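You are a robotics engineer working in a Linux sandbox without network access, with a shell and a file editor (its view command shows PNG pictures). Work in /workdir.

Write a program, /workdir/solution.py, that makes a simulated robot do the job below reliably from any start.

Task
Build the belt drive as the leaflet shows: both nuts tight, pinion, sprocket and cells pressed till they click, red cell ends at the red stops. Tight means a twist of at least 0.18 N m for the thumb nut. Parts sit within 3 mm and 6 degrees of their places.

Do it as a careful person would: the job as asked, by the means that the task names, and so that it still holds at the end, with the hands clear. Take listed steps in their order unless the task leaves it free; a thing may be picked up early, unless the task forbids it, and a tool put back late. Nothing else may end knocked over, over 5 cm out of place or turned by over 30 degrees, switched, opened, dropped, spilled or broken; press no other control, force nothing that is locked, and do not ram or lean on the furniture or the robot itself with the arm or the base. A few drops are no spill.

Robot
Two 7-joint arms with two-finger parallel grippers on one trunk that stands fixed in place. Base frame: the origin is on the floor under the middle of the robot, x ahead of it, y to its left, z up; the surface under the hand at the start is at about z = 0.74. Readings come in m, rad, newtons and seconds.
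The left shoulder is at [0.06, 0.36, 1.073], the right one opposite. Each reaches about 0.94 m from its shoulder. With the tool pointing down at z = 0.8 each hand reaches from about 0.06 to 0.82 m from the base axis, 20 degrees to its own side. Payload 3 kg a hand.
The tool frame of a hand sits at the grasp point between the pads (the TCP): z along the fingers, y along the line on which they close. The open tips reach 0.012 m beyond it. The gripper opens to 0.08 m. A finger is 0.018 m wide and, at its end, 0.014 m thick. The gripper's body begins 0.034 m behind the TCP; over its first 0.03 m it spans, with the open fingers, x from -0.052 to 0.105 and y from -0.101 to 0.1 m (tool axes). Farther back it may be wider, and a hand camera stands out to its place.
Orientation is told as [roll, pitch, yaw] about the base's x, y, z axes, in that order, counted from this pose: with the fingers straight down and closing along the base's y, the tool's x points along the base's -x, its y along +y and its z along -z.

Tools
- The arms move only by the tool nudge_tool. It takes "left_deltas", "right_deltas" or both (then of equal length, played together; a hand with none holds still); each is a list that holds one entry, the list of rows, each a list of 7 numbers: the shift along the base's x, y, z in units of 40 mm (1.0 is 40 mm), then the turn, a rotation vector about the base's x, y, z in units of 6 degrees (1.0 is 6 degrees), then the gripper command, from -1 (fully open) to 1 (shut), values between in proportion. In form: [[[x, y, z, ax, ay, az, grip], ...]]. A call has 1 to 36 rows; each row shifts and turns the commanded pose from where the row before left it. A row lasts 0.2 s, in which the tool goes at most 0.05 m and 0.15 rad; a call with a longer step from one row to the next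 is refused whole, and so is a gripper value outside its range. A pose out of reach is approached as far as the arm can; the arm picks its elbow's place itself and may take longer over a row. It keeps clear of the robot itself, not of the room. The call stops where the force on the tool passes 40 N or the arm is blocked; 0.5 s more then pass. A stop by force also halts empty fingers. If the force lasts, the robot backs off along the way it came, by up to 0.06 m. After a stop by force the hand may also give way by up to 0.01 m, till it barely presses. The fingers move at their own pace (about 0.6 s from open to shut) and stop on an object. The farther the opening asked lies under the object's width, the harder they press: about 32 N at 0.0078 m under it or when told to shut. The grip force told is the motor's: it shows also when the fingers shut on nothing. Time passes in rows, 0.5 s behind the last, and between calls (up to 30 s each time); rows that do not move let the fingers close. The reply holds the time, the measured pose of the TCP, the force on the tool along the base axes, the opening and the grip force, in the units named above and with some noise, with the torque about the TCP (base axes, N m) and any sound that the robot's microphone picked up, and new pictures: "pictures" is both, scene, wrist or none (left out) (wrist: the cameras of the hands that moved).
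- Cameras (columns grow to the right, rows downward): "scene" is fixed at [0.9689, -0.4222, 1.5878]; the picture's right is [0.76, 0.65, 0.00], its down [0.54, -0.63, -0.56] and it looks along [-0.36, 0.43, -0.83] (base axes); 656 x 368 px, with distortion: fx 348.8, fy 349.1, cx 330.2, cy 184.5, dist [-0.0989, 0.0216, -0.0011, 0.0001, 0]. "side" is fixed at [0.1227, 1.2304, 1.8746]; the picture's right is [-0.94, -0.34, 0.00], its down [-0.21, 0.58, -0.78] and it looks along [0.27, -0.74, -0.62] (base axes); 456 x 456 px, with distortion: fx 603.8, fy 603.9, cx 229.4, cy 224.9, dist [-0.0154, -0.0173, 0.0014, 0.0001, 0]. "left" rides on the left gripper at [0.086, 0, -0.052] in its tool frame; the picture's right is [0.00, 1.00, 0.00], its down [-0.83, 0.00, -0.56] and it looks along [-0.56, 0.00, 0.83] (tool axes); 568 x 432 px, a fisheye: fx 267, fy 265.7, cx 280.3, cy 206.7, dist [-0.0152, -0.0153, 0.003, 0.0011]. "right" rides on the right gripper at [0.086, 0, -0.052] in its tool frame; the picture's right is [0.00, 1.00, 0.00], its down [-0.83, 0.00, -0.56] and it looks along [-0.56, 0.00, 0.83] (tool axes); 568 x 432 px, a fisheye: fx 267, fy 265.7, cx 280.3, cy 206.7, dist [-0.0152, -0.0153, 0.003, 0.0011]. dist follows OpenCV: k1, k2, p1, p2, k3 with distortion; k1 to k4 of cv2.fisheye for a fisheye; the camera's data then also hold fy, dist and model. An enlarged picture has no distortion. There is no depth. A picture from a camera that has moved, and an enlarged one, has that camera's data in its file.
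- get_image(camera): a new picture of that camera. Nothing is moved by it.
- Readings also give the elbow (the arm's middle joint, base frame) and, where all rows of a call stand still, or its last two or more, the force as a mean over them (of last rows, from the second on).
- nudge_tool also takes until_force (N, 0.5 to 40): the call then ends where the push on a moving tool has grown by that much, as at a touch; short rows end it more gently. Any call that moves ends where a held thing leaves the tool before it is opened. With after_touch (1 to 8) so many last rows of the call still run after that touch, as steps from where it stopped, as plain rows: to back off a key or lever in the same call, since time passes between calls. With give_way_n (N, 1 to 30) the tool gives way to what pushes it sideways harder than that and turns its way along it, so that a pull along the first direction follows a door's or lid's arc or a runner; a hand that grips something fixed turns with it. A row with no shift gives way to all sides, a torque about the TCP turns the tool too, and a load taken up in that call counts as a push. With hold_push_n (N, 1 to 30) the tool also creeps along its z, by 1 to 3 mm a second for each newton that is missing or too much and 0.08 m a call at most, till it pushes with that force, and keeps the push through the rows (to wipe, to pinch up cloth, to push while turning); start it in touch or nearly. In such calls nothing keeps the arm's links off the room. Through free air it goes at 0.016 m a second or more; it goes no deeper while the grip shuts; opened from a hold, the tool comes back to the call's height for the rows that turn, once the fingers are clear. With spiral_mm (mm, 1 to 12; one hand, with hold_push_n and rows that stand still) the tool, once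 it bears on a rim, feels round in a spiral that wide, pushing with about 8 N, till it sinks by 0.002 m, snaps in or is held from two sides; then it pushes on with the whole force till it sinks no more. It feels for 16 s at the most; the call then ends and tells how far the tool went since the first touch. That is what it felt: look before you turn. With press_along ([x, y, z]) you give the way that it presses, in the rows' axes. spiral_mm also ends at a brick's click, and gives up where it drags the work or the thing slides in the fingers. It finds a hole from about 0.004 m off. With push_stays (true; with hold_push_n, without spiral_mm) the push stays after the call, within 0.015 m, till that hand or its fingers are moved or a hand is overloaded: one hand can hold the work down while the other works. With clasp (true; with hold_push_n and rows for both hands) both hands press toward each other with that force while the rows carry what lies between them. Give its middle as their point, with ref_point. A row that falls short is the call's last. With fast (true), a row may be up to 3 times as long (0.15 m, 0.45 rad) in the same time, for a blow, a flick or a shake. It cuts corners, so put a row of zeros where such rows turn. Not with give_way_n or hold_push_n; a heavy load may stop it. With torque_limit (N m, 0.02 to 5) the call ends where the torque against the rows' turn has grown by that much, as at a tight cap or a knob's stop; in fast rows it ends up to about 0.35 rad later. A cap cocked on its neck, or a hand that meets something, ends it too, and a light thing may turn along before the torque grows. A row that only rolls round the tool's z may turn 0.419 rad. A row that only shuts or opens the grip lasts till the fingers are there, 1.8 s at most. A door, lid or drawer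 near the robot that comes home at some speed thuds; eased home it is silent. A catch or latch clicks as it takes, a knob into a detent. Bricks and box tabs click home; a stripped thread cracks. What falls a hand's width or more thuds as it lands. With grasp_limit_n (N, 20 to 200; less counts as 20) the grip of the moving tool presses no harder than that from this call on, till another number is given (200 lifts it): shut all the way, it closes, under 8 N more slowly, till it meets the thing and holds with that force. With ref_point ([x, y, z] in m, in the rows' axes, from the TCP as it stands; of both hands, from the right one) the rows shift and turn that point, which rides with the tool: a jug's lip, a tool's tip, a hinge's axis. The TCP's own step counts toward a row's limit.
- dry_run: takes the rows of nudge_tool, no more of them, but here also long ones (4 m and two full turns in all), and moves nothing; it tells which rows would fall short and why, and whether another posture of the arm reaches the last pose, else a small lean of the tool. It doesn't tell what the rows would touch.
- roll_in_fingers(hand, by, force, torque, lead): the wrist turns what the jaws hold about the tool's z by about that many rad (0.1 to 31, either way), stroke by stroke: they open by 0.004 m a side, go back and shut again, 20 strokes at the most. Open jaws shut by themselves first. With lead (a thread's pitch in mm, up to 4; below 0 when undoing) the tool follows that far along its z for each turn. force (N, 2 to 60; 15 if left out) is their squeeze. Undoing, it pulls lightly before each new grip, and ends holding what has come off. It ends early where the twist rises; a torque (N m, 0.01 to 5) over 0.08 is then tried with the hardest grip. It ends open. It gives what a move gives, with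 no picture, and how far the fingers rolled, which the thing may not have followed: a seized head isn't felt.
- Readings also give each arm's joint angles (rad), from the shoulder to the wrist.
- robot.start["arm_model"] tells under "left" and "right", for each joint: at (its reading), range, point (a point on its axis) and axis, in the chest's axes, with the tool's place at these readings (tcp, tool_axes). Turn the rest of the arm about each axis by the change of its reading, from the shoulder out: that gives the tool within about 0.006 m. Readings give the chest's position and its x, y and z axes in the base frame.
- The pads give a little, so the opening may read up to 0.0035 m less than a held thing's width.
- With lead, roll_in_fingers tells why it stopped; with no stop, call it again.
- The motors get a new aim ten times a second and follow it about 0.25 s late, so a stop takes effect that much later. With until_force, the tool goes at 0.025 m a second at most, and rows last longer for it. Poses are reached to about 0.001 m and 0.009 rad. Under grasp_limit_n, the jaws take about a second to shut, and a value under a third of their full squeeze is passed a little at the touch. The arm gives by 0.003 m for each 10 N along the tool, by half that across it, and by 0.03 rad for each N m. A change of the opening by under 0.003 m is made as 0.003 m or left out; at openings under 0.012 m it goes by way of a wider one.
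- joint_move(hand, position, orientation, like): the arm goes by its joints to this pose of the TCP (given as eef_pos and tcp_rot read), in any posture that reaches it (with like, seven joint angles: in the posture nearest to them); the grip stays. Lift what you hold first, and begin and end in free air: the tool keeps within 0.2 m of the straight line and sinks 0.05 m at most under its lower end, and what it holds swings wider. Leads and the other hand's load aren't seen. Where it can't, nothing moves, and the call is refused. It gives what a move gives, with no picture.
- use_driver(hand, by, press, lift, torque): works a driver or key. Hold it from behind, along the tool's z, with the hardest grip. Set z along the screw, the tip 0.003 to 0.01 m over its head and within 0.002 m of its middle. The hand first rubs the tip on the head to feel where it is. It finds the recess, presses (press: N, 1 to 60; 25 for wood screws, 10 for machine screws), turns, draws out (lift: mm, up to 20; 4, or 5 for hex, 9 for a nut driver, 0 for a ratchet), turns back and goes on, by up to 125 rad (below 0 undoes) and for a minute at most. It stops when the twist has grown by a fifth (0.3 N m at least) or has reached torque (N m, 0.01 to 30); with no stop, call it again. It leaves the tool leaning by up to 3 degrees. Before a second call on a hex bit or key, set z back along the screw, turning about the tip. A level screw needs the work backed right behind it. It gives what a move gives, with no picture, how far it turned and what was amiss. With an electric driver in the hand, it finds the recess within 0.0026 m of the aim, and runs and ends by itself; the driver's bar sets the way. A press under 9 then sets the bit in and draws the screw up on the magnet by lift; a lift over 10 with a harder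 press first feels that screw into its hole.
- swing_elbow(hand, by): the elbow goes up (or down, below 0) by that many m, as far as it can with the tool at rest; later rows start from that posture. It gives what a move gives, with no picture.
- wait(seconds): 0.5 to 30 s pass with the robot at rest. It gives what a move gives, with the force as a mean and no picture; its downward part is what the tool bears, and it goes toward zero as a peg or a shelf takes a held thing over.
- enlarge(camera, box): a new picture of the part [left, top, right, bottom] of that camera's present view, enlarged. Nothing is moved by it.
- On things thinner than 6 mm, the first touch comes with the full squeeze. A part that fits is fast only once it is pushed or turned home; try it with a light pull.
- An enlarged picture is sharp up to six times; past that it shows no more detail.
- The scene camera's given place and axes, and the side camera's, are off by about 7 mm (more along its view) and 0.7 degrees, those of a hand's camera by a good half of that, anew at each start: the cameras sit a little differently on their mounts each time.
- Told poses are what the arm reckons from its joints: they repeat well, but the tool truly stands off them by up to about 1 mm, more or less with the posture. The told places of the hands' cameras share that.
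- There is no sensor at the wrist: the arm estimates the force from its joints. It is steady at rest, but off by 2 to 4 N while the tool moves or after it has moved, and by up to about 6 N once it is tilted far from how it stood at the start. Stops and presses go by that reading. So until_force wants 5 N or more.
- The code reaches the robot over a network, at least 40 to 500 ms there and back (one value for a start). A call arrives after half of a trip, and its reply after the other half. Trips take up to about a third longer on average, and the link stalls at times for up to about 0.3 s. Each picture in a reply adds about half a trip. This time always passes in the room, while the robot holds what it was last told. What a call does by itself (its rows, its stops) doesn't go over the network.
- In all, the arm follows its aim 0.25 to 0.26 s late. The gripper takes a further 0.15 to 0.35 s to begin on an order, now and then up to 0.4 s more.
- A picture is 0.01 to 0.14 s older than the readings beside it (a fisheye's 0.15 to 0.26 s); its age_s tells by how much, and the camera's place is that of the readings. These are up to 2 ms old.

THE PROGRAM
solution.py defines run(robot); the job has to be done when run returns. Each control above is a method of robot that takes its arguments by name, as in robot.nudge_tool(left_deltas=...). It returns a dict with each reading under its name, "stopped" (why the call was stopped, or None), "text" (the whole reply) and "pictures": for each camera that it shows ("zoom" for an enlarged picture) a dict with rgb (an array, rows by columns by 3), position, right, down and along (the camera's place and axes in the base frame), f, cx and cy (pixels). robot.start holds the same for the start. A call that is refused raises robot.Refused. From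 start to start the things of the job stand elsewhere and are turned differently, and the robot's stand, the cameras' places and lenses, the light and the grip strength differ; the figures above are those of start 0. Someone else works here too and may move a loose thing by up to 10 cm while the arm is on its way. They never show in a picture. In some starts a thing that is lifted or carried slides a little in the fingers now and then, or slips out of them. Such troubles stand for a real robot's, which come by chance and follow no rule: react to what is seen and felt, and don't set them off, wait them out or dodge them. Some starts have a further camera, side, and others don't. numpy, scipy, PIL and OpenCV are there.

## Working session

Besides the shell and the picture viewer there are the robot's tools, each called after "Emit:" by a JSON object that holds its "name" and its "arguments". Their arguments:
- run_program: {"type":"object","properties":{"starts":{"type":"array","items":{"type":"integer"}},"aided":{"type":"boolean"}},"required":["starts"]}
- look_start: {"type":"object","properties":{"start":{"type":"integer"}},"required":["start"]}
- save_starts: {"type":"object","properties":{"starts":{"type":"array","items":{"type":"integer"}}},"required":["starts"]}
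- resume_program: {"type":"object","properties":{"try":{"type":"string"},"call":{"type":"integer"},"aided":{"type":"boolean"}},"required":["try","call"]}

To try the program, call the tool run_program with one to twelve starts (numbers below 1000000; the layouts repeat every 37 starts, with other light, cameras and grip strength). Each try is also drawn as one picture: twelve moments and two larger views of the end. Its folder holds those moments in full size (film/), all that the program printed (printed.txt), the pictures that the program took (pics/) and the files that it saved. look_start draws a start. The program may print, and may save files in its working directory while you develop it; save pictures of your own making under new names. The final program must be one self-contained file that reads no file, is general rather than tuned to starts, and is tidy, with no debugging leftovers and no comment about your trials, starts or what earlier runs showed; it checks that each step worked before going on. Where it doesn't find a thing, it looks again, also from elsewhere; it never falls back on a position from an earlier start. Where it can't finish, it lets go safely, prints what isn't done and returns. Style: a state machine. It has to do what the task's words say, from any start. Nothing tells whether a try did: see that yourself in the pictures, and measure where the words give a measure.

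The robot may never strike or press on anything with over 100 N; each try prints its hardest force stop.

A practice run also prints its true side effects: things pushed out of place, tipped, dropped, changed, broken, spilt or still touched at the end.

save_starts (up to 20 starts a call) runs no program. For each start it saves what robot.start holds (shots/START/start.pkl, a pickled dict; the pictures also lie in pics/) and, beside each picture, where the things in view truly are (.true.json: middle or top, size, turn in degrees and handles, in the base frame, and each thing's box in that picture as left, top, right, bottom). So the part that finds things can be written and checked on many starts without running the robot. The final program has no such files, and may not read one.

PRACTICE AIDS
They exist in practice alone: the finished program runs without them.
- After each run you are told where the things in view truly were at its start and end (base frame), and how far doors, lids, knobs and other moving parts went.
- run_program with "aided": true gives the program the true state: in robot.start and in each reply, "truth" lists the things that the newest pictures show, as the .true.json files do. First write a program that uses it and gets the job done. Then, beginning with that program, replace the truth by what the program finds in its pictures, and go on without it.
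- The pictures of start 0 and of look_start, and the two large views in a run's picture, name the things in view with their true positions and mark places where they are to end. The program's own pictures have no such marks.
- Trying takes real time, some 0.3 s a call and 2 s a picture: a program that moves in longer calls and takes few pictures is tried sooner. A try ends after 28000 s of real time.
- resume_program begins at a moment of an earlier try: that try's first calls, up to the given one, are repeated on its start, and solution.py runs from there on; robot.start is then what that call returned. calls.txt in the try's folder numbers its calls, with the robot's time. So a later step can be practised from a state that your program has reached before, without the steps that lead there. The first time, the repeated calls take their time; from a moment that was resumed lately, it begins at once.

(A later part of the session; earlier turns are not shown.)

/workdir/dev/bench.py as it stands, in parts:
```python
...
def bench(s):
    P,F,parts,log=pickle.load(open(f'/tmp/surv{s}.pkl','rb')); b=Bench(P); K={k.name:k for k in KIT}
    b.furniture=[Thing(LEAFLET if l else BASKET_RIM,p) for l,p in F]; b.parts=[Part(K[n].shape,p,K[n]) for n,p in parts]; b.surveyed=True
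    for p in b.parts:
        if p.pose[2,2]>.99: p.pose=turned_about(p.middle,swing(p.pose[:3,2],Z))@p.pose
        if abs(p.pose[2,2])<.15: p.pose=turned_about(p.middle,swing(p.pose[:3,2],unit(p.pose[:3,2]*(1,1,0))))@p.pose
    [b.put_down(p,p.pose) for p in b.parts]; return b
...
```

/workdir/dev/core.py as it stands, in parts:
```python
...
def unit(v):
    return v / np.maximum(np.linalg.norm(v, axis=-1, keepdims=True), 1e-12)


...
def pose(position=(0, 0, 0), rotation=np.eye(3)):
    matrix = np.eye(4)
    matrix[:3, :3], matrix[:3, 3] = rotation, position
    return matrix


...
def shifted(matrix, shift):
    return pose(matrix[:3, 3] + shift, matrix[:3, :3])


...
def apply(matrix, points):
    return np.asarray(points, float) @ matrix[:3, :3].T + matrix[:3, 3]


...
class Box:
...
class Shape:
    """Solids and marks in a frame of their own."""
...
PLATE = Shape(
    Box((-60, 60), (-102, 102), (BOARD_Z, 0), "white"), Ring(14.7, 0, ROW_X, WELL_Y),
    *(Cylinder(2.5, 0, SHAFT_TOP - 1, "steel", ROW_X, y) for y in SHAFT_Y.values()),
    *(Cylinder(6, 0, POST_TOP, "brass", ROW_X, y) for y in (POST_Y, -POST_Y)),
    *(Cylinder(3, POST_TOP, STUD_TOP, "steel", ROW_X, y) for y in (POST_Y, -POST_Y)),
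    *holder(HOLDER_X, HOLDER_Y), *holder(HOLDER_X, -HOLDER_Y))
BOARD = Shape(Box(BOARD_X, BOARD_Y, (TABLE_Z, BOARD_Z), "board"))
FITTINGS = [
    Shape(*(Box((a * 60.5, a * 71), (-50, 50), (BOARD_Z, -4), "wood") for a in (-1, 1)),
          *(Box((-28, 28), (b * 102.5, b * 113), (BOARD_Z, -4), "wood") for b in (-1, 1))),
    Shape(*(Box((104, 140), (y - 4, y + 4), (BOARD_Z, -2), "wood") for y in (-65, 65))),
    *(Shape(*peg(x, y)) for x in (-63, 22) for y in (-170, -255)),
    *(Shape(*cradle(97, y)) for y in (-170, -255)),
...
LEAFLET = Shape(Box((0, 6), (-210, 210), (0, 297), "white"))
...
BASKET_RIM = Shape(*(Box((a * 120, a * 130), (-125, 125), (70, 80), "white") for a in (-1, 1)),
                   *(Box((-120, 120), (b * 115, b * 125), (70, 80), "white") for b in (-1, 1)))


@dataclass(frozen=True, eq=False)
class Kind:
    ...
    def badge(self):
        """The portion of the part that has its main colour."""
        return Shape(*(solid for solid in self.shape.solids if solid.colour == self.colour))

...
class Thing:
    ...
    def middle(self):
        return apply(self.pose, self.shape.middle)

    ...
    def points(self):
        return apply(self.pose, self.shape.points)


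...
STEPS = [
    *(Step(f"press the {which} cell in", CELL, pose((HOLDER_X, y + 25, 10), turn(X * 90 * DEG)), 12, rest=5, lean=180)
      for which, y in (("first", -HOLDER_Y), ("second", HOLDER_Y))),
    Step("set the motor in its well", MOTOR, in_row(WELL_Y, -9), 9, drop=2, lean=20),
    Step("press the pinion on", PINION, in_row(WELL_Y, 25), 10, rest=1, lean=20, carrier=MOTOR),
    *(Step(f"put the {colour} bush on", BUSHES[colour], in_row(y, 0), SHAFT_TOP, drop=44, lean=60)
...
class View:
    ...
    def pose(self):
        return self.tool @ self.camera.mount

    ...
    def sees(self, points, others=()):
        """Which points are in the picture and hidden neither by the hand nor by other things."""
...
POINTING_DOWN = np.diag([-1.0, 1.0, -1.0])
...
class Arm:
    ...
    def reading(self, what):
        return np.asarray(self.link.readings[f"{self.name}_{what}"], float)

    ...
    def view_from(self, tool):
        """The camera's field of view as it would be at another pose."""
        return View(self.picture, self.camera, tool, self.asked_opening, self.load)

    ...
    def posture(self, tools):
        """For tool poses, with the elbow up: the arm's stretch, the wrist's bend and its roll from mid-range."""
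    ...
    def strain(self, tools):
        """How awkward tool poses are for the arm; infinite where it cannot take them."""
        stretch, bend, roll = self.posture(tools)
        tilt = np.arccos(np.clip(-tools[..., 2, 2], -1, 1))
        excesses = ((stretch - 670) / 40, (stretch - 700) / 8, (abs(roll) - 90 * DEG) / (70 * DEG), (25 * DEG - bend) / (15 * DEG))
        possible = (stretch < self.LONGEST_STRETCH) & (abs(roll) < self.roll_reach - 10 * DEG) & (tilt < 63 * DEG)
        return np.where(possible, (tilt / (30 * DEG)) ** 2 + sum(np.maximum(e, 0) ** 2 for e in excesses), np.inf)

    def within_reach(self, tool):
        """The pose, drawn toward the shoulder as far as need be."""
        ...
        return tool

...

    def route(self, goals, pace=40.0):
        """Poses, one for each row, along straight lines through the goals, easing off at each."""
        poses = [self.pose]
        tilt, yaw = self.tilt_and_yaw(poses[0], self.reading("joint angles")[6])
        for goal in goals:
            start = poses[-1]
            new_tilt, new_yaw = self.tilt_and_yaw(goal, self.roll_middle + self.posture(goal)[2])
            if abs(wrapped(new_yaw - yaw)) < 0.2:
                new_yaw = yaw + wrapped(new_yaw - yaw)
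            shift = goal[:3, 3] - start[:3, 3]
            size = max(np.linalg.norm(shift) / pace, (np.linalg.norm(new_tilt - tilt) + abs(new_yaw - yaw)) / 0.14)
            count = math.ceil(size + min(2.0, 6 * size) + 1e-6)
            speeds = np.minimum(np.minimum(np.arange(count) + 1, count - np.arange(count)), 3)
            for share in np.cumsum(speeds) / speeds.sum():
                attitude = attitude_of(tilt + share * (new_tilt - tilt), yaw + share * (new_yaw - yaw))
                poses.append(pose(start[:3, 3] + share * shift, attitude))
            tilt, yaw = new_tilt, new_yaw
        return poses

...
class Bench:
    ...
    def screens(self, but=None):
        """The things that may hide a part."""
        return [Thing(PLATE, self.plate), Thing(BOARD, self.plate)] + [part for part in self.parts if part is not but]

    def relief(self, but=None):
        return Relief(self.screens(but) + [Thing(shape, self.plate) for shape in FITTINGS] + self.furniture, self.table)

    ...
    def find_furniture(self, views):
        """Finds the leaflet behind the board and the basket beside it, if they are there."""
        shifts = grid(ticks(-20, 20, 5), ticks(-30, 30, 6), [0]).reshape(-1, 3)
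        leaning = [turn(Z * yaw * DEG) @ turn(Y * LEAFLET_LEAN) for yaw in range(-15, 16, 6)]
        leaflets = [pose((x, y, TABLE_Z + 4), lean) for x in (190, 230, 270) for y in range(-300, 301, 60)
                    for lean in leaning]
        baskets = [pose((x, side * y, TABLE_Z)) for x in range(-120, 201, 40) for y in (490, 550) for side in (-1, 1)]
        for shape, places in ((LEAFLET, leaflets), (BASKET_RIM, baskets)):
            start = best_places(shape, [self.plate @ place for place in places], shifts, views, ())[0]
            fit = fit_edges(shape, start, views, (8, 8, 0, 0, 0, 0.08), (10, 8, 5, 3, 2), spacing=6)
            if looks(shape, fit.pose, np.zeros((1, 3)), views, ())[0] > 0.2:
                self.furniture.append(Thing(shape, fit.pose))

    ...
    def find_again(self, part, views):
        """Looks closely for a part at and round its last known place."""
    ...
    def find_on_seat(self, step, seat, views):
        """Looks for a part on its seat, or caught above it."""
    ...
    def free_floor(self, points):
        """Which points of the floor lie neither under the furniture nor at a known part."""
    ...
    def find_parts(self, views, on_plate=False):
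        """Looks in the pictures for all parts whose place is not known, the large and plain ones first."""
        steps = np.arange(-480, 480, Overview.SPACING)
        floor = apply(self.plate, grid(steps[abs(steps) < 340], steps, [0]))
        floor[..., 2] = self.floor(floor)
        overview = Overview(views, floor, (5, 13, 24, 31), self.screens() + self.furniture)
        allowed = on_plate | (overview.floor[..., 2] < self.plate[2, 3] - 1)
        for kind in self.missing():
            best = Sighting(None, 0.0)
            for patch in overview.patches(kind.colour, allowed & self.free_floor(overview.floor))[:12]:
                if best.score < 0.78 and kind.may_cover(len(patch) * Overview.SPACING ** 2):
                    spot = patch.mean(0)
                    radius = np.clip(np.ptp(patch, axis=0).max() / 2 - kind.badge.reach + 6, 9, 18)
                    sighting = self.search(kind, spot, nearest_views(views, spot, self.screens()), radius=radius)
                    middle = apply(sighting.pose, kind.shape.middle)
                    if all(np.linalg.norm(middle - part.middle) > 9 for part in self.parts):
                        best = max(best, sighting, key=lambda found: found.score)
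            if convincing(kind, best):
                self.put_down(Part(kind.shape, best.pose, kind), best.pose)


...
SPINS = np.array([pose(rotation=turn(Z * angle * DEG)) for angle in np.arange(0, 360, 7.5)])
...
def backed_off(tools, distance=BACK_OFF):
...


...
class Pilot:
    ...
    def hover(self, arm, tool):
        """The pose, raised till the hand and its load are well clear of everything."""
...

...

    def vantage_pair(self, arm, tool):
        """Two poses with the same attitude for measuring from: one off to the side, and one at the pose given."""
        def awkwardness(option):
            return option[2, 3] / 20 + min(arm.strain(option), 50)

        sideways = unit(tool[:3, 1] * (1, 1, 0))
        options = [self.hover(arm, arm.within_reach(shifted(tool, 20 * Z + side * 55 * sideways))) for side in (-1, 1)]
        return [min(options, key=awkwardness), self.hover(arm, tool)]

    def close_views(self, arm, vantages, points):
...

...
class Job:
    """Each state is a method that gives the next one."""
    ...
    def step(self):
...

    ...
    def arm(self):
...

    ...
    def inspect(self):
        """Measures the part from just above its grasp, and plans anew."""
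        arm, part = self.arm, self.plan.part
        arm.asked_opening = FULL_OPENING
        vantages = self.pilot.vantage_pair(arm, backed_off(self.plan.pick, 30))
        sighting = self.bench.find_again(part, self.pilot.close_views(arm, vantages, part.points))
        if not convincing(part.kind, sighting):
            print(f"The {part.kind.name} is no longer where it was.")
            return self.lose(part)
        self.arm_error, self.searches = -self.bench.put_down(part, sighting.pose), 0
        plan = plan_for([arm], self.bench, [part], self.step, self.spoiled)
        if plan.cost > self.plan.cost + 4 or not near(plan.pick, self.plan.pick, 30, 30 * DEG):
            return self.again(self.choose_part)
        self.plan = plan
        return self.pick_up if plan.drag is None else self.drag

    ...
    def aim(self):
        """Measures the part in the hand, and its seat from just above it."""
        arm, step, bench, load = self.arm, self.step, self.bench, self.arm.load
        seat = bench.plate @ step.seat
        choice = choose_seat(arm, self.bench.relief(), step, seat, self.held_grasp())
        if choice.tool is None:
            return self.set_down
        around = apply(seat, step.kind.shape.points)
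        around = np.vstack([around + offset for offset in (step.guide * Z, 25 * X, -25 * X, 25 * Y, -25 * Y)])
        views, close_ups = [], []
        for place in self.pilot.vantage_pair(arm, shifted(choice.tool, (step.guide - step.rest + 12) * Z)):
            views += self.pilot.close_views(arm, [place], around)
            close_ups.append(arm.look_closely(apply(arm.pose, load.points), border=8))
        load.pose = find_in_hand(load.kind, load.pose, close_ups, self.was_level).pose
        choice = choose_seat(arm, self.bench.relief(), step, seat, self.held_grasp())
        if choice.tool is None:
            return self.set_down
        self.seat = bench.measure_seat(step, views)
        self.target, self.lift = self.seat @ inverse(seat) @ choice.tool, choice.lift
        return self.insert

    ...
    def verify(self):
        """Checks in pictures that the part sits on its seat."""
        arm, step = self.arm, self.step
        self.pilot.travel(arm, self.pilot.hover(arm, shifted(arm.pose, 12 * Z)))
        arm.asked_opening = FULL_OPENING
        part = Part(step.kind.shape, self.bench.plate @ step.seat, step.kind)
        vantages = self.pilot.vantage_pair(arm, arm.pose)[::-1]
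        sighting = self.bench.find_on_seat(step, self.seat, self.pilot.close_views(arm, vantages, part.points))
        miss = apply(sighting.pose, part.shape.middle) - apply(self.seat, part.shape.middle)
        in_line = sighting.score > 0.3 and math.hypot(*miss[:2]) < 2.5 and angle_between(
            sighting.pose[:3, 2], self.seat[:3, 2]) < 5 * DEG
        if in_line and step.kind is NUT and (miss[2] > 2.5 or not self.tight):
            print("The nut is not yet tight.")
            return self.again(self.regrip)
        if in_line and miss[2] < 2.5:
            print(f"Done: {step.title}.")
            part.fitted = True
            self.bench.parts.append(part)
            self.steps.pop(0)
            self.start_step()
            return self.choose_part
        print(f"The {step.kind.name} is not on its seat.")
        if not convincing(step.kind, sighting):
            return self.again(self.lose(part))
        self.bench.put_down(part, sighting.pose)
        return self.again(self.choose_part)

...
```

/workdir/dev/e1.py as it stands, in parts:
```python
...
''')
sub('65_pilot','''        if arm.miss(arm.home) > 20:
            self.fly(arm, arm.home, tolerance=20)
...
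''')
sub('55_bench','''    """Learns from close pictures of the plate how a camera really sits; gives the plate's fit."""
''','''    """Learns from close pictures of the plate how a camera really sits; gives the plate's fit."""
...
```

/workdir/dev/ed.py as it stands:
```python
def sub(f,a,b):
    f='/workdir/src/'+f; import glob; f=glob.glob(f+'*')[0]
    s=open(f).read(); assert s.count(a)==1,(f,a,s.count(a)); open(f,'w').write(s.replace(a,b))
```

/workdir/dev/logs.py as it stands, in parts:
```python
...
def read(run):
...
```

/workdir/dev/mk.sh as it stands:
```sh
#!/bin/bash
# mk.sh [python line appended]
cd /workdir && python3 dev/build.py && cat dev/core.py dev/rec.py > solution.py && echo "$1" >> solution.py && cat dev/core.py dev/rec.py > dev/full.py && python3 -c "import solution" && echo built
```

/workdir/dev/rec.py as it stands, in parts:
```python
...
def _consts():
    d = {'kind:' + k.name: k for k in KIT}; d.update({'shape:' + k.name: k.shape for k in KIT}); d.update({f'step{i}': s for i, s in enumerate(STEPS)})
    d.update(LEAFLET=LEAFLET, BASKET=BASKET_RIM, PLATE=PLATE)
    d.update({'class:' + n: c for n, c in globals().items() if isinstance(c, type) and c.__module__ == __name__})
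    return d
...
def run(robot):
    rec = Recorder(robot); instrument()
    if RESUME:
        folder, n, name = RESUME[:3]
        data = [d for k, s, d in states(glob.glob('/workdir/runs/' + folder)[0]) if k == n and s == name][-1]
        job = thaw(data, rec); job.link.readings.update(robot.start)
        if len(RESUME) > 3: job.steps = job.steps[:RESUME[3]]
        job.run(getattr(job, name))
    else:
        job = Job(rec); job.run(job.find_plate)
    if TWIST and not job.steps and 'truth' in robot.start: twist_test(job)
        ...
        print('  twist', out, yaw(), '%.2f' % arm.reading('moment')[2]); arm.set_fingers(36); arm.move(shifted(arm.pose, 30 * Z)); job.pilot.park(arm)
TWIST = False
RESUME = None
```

```bash
cd /workdir/dev && cat > e2.py <<'E'
from ed import sub
sub('20_kit','''                   *(Box((-120, 120), (b * 115, b * 125), (70, 80), "white") for b in (-1, 1)))
''','''                   *(Box((-120, 120), (b * 115, b * 125), (70, 80), "white") for b in (-1, 1)))
BASKET = Shape(*BASKET_RIM.solids, Box((-115, 115), (-110, 110), (0, 70), "white"))
''')
sub('55_bench','''        return [Thing(PLATE, self.plate), Thing(BOARD, self.plate)] + [part for part in self.parts if part is not but]
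''','''        parts = [part for part in self.parts if part is not but]
        return [Thing(PLATE, self.plate), Thing(BOARD, self.plate), *self.furniture, *parts]
''')
sub('55_bench','''for shape in FITTINGS] + self.furniture, self.table)''','''for shape in FITTINGS], self.table)''')
sub('55_bench','''        for shape, places in ((LEAFLET, leaflets), (BASKET_RIM, baskets)):''','''        for shape, whole, places in ((LEAFLET, LEAFLET, leaflets), (BASKET_RIM, BASKET, baskets)):''')
sub('55_bench','''self.furniture.append(Thing(shape, fit.pose))''','''self.furniture.append(Thing(whole, fit.pose))''')
sub('55_bench','''(5, 13, 24, 31), self.screens() + self.furniture)''','''(5, 13, 24, 31), self.screens())''')
sub('55_bench','''                    middle = apply(sighting.pose, kind.shape.middle)
                    if all(''','''                    middle = apply(sighting.pose, kind.shape.middle)
                    sighting.score -= 0.15 * (not self.free_floor(apply(sighting.pose, kind.badge.middle[None])).all())
                    if all(''')
sub('65_pilot','''    def vantage_pair(self, arm, tool):
        """Two poses with the same attitude for measuring from: one off to the side, and one at the pose given."""
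        def awkwardness(option):
            return option[2, 3] / 20 + min(arm.strain(option), 50)

        sideways = unit(tool[:3, 1] * (1, 1, 0))
        options = [self.hover(arm, arm.within_reach(shifted(tool, 20 * Z + side * 55 * sideways))) for side in (-1, 1)]
        return [min(options, key=awkwardness), self.hover(arm, tool)]
''','''    def parallel_vantages(self, arm, tool):
        """Pairs of poses with the same attitude to measure from: one off to a side, and one at the pose given."""
        def awkwardness(option):
            return option[2, 3] / 20 + min(arm.strain(option), 50)

        sideways, main = unit(tool[:3, 1] * (1, 1, 0)), self.hover(arm, tool)
        options = [self.hover(arm, arm.within_reach(shifted(tool, 20 * Z + side * 55 * sideways))) for side in (-1, 1)]
        return [[option, main] for option in sorted(options, key=awkwardness)]

    def crossed_vantages(self, arm, thing):
        """Pairs of upright poses over a thing that are a quarter turn apart, the least turn from here first."""
        over = pose((*thing.middle[:2], thing.points[:, 2].max() + 30))
        tools = [self.hover(arm, arm.within_reach(tool)) for tool in over @ SPINS[::6] @ pose(rotation=POINTING_DOWN)]
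        pairs = [sorted((tool, tools[index - 2]), key=arm.turn_to) for index, tool in enumerate(tools)]
        return sorted(pairs, key=lambda pair: arm.turn_to(pair[1]))

    def clearest_views(self, arm, pairs, thing):
        """Close pictures of a thing from that pair of poses which shows it best, an earlier pair for choice."""
        def flaw(tool):
            seen = arm.view_from(tool).sees(thing.points, self.bench.screens(but=thing)).mean()
            return max(0.0, 0.95 - seen) + min(arm.strain(tool), 100) / 100

        flaws = [0.02 * rank + sum(map(flaw, pair)) for rank, pair in enumerate(pairs)]
        return self.close_views(arm, pairs[np.argmin(flaws)], thing.points)
''')
sub('50_arm','''    def route(self, goals, pace=40.0):''','''    def turn_to(self, tool):
        """How far the wrist has to roll to get to a pose."""
        return abs(self.roll_middle + self.posture(tool)[2] - self.reading("joint angles")[6])

    def route(self, goals, pace=40.0):''')
sub('70_job','''        vantages = self.pilot.vantage_pair(arm, backed_off(self.plan.pick, 30))
        sighting = self.bench.find_again(part, self.pilot.close_views(arm, vantages, part.points))
''','''        pairs = self.pilot.parallel_vantages(arm, backed_off(self.plan.pick, 30)) + self.pilot.crossed_vantages(arm, part)
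        sighting = self.bench.find_again(part, self.pilot.clearest_views(arm, pairs, part))
''')
sub('70_job','''self.pilot.vantage_pair(arm, shifted(choice.tool, (step.guide - step.rest + 12) * Z)):''','''self.pilot.parallel_vantages(arm, shifted(choice.tool, (step.guide - step.rest + 12) * Z))[0]:''')
sub('70_job','''        vantages = self.pilot.vantage_pair(arm, arm.pose)[::-1]
        sighting = self.bench.find_on_seat(step, self.seat, self.pilot.close_views(arm, vantages, part.points))
''','''        views = self.pilot.clearest_views(arm, self.pilot.crossed_vantages(arm, part), part)
        sighting = self.bench.find_on_seat(step, self.seat, views)
''')
E
python3 e2.py && python3 - <<'E'
import re
s=open('/workdir/dev/rec.py').read()
s=s.replace("d.update(LEAFLET=LEAFLET, BASKET=BASKET_RIM, PLATE=PLATE)","d.update(LEAFLET=LEAFLET, BASKET=BASKET, PLATE=PLATE)")
s=s.replace("        job = Job(rec); job.run(job.find_plate)","        job = Job(rec); job.steps = job.steps[:NSTEPS] if isinstance(NSTEPS, int) else [STEPS[i] for i in NSTEPS]; job.run(job.find_plate)")
s=s.replace("TWIST = False","TWIST = False\nNSTEPS = 99")
open('/workdir/dev/rec.py','w').write(s)
E
./mk.sh "NSTEPS=0"; cat smoke.py; time python3 smoke.py 9 2>&1 | tail -30
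```

```text
built
import sys,os; os.makedirs('/tmp/smoke',exist_ok=True)
from logs import *
import full; from full import *
from full import _f
s=int(sys.argv[1]); L=read('018_start2') if len(sys.argv)<3 else read(sys.argv[2])
class Sim:
    Refused=KeyError
    def __init__(s):
        s.start=decoded(L[0][2]); s.r=dict(s.start); s.job=None; s.t=0; s.minclear=[]
        s.pic={h:decoded(next(r for n,k,r,*_ in L if n=='get_image' and k['camera']==h))['pictures'][h] for h in('left','right')}
        s.zoom=decoded(next(r for n,k,r,*_ in L if n=='enlarge'))['pictures']['zoom']
    def rep(s,**k): s.r['time_s']=s.t; return {**s.r,'stopped':None,'text':'','pictures':{},**k}
    def get_image(s,camera): return s.rep(pictures={camera:s.pic[camera]})
    def enlarge(s,camera,box): return s.rep(pictures={'zoom':s.zoom})
    def roll_in_fingers(s,hand,**k):
        s.r[hand+'_eef_pos']=np.array(s.r[hand+'_eef_pos'])-(0,0,.0055); return s.rep(text="fingers rolled: 40\nstopped: torque asked for")
    def joint_move(s,**k): return s.rep()
    def nudge_tool(s,**k):
        for h,a in zip(('left','right'),s.job.arms):
            if h+'_deltas' in k:
                rows=np.array(k[h+'_deltas'][0]); assert 1<=len(rows)<=36; s.t+=.2*len(rows)+.8
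                for r in rows:
                    assert np.linalg.norm(r[:3])*40<=50 and np.linalg.norm(r[3:6])*6*DEG<=.15 and abs(r[6])<=1,r
                    s.r[h+'_eef_pos']=np.array(s.r[h+'_eef_pos'])+r[:3]*.04
                    s.r[h+'_tcp_rot']=(Rotation.from_rotvec(r[3:6]*6*DEG)*Rotation.from_euler('xyz',s.r[h+'_tcp_rot'])).as_euler('xyz')
                    T=pose(s.r[h+'_eef_pos']*1e3,Rotation.from_euler('xyz',s.r[h+'_tcp_rot']).as_matrix()@POINTING_DOWN); st,be,ro=a.posture(T)
                    if st>718 or abs(ro)>163*DEG: print('!!! reach',_f(T[:3,3]),int(st),int(ro/DEG))
                j=list(s.r[h+'_joint angles']); j[6]=ro+a.roll_middle; s.r[h+'_joint angles']=j
                s.r[h+'_width']=(1-r[6])*.04 if r[6]<1 else s.job.plan.grasp.width/1e3-.001
        return s.rep(text='heard: snap' if k.get('hold_push_n',0)>15 else '')
def fake(owner,name,f):
    real=owner[name] if isinstance(owner,dict) else getattr(owner,name)
    def g(*a,**k):
        if not done.get(name): real(*a,**k); done[name]=1
        return f(*a,**k)
    owner.__setitem__(name,g) if isinstance(owner,dict) else setattr(owner,name,g)
done={}
Job.lose=lambda j,p:j.again(j.choose_part)
fake(Bench,'find_again',lambda b,p,v:Sighting(p.pose,.9)); fake(Bench,'find_on_seat',lambda b,st,seat,v:Sighting(seat,.9)); fake(Bench,'measure_seat',lambda b,st,v:b.plate@st.seat)
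fake(vars(full),'find_in_hand',lambda k,e,*a:Sighting(e,.9))
os.chdir('/tmp/smoke'); sim=Sim(); rec=Recorder(sim); rec.put=lambda *a:0; instrument(); job=sim.job=Job(rec)
P,F,parts,log=pickle.load(open(f'/tmp/surv{s}.pkl','rb')); b=Bench(P); K={k.name:k for k in KIT}
b.furniture=[Thing(LEAFLET if l else BASKET_RIM,p) for l,p in F]; b.parts=[Part(K[n].shape,p,K[n]) for n,p in parts]; b.surveyed=True
for p in b.parts:
    if p.pose[2,2]>.99: p.pose=turned_about(p.middle,swing(p.pose[:3,2],Z))@p.pose
[b.put_down(p,p.pose) for p in b.parts]; job.bench=b; job.pilot=Pilot(job.arms,b); job.run(job.choose_part); print(sim.t,rec.n,time.process_time())
      seen thumb nut 0.90 at (-80.0,180.0,-4.5) tilt 0.0 moved (0.0,0.0,0.0)
      plan right cost 1.5 lean 0 skew 0 tilt 0 st 628
[415] pick_up t643
[420] aim t650
      in hand 0.90 (0.0,0.0,0.0) rot(0.0,0.0,0.0)
      seat (0.0,0.0,0.0) rot(0.0,0.0,0.0)
[426] insert t656
[431] tighten t664
      roll (684.0,-144.8,838.8) fingers rolled: 40 stopped: torque asked for []
[434] verify t666
      seated? 0.90 (0.0,0.0,0.0) rot(0.0,0.0,0.0)
Done: tighten the second nut.
[439] choose_part t674
      plan right cost 1.2 lean 10 skew 0 tilt 10 st 453
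[439] inspect t674
      seen sprocket 0.90 at (-104.7,-270.8,-4.5) tilt 0.0 moved (0.0,0.0,0.0)
      plan right cost 0.2 lean 10 skew 0 tilt 10 st 453
[443] pick_up t679
[448] aim t686
      in hand 0.90 (0.0,0.0,0.0) rot(0.0,0.0,0.0)
      seat (0.0,0.0,0.0) rot(0.0,0.0,0.0)
[454] insert t691
[459] release t699
      push 20 {} z 846.7 clicks 4 
[462] verify t703
      seated? 0.90 (0.0,0.0,0.0) rot(0.0,0.0,0.0)
Done: press the sprocket on.
[467] choose_part t711
[467] finish t711
714.3999999999999 468 48.448426401
real	0m48.161s
user	0m48.177s
sys	0m0.373s
```

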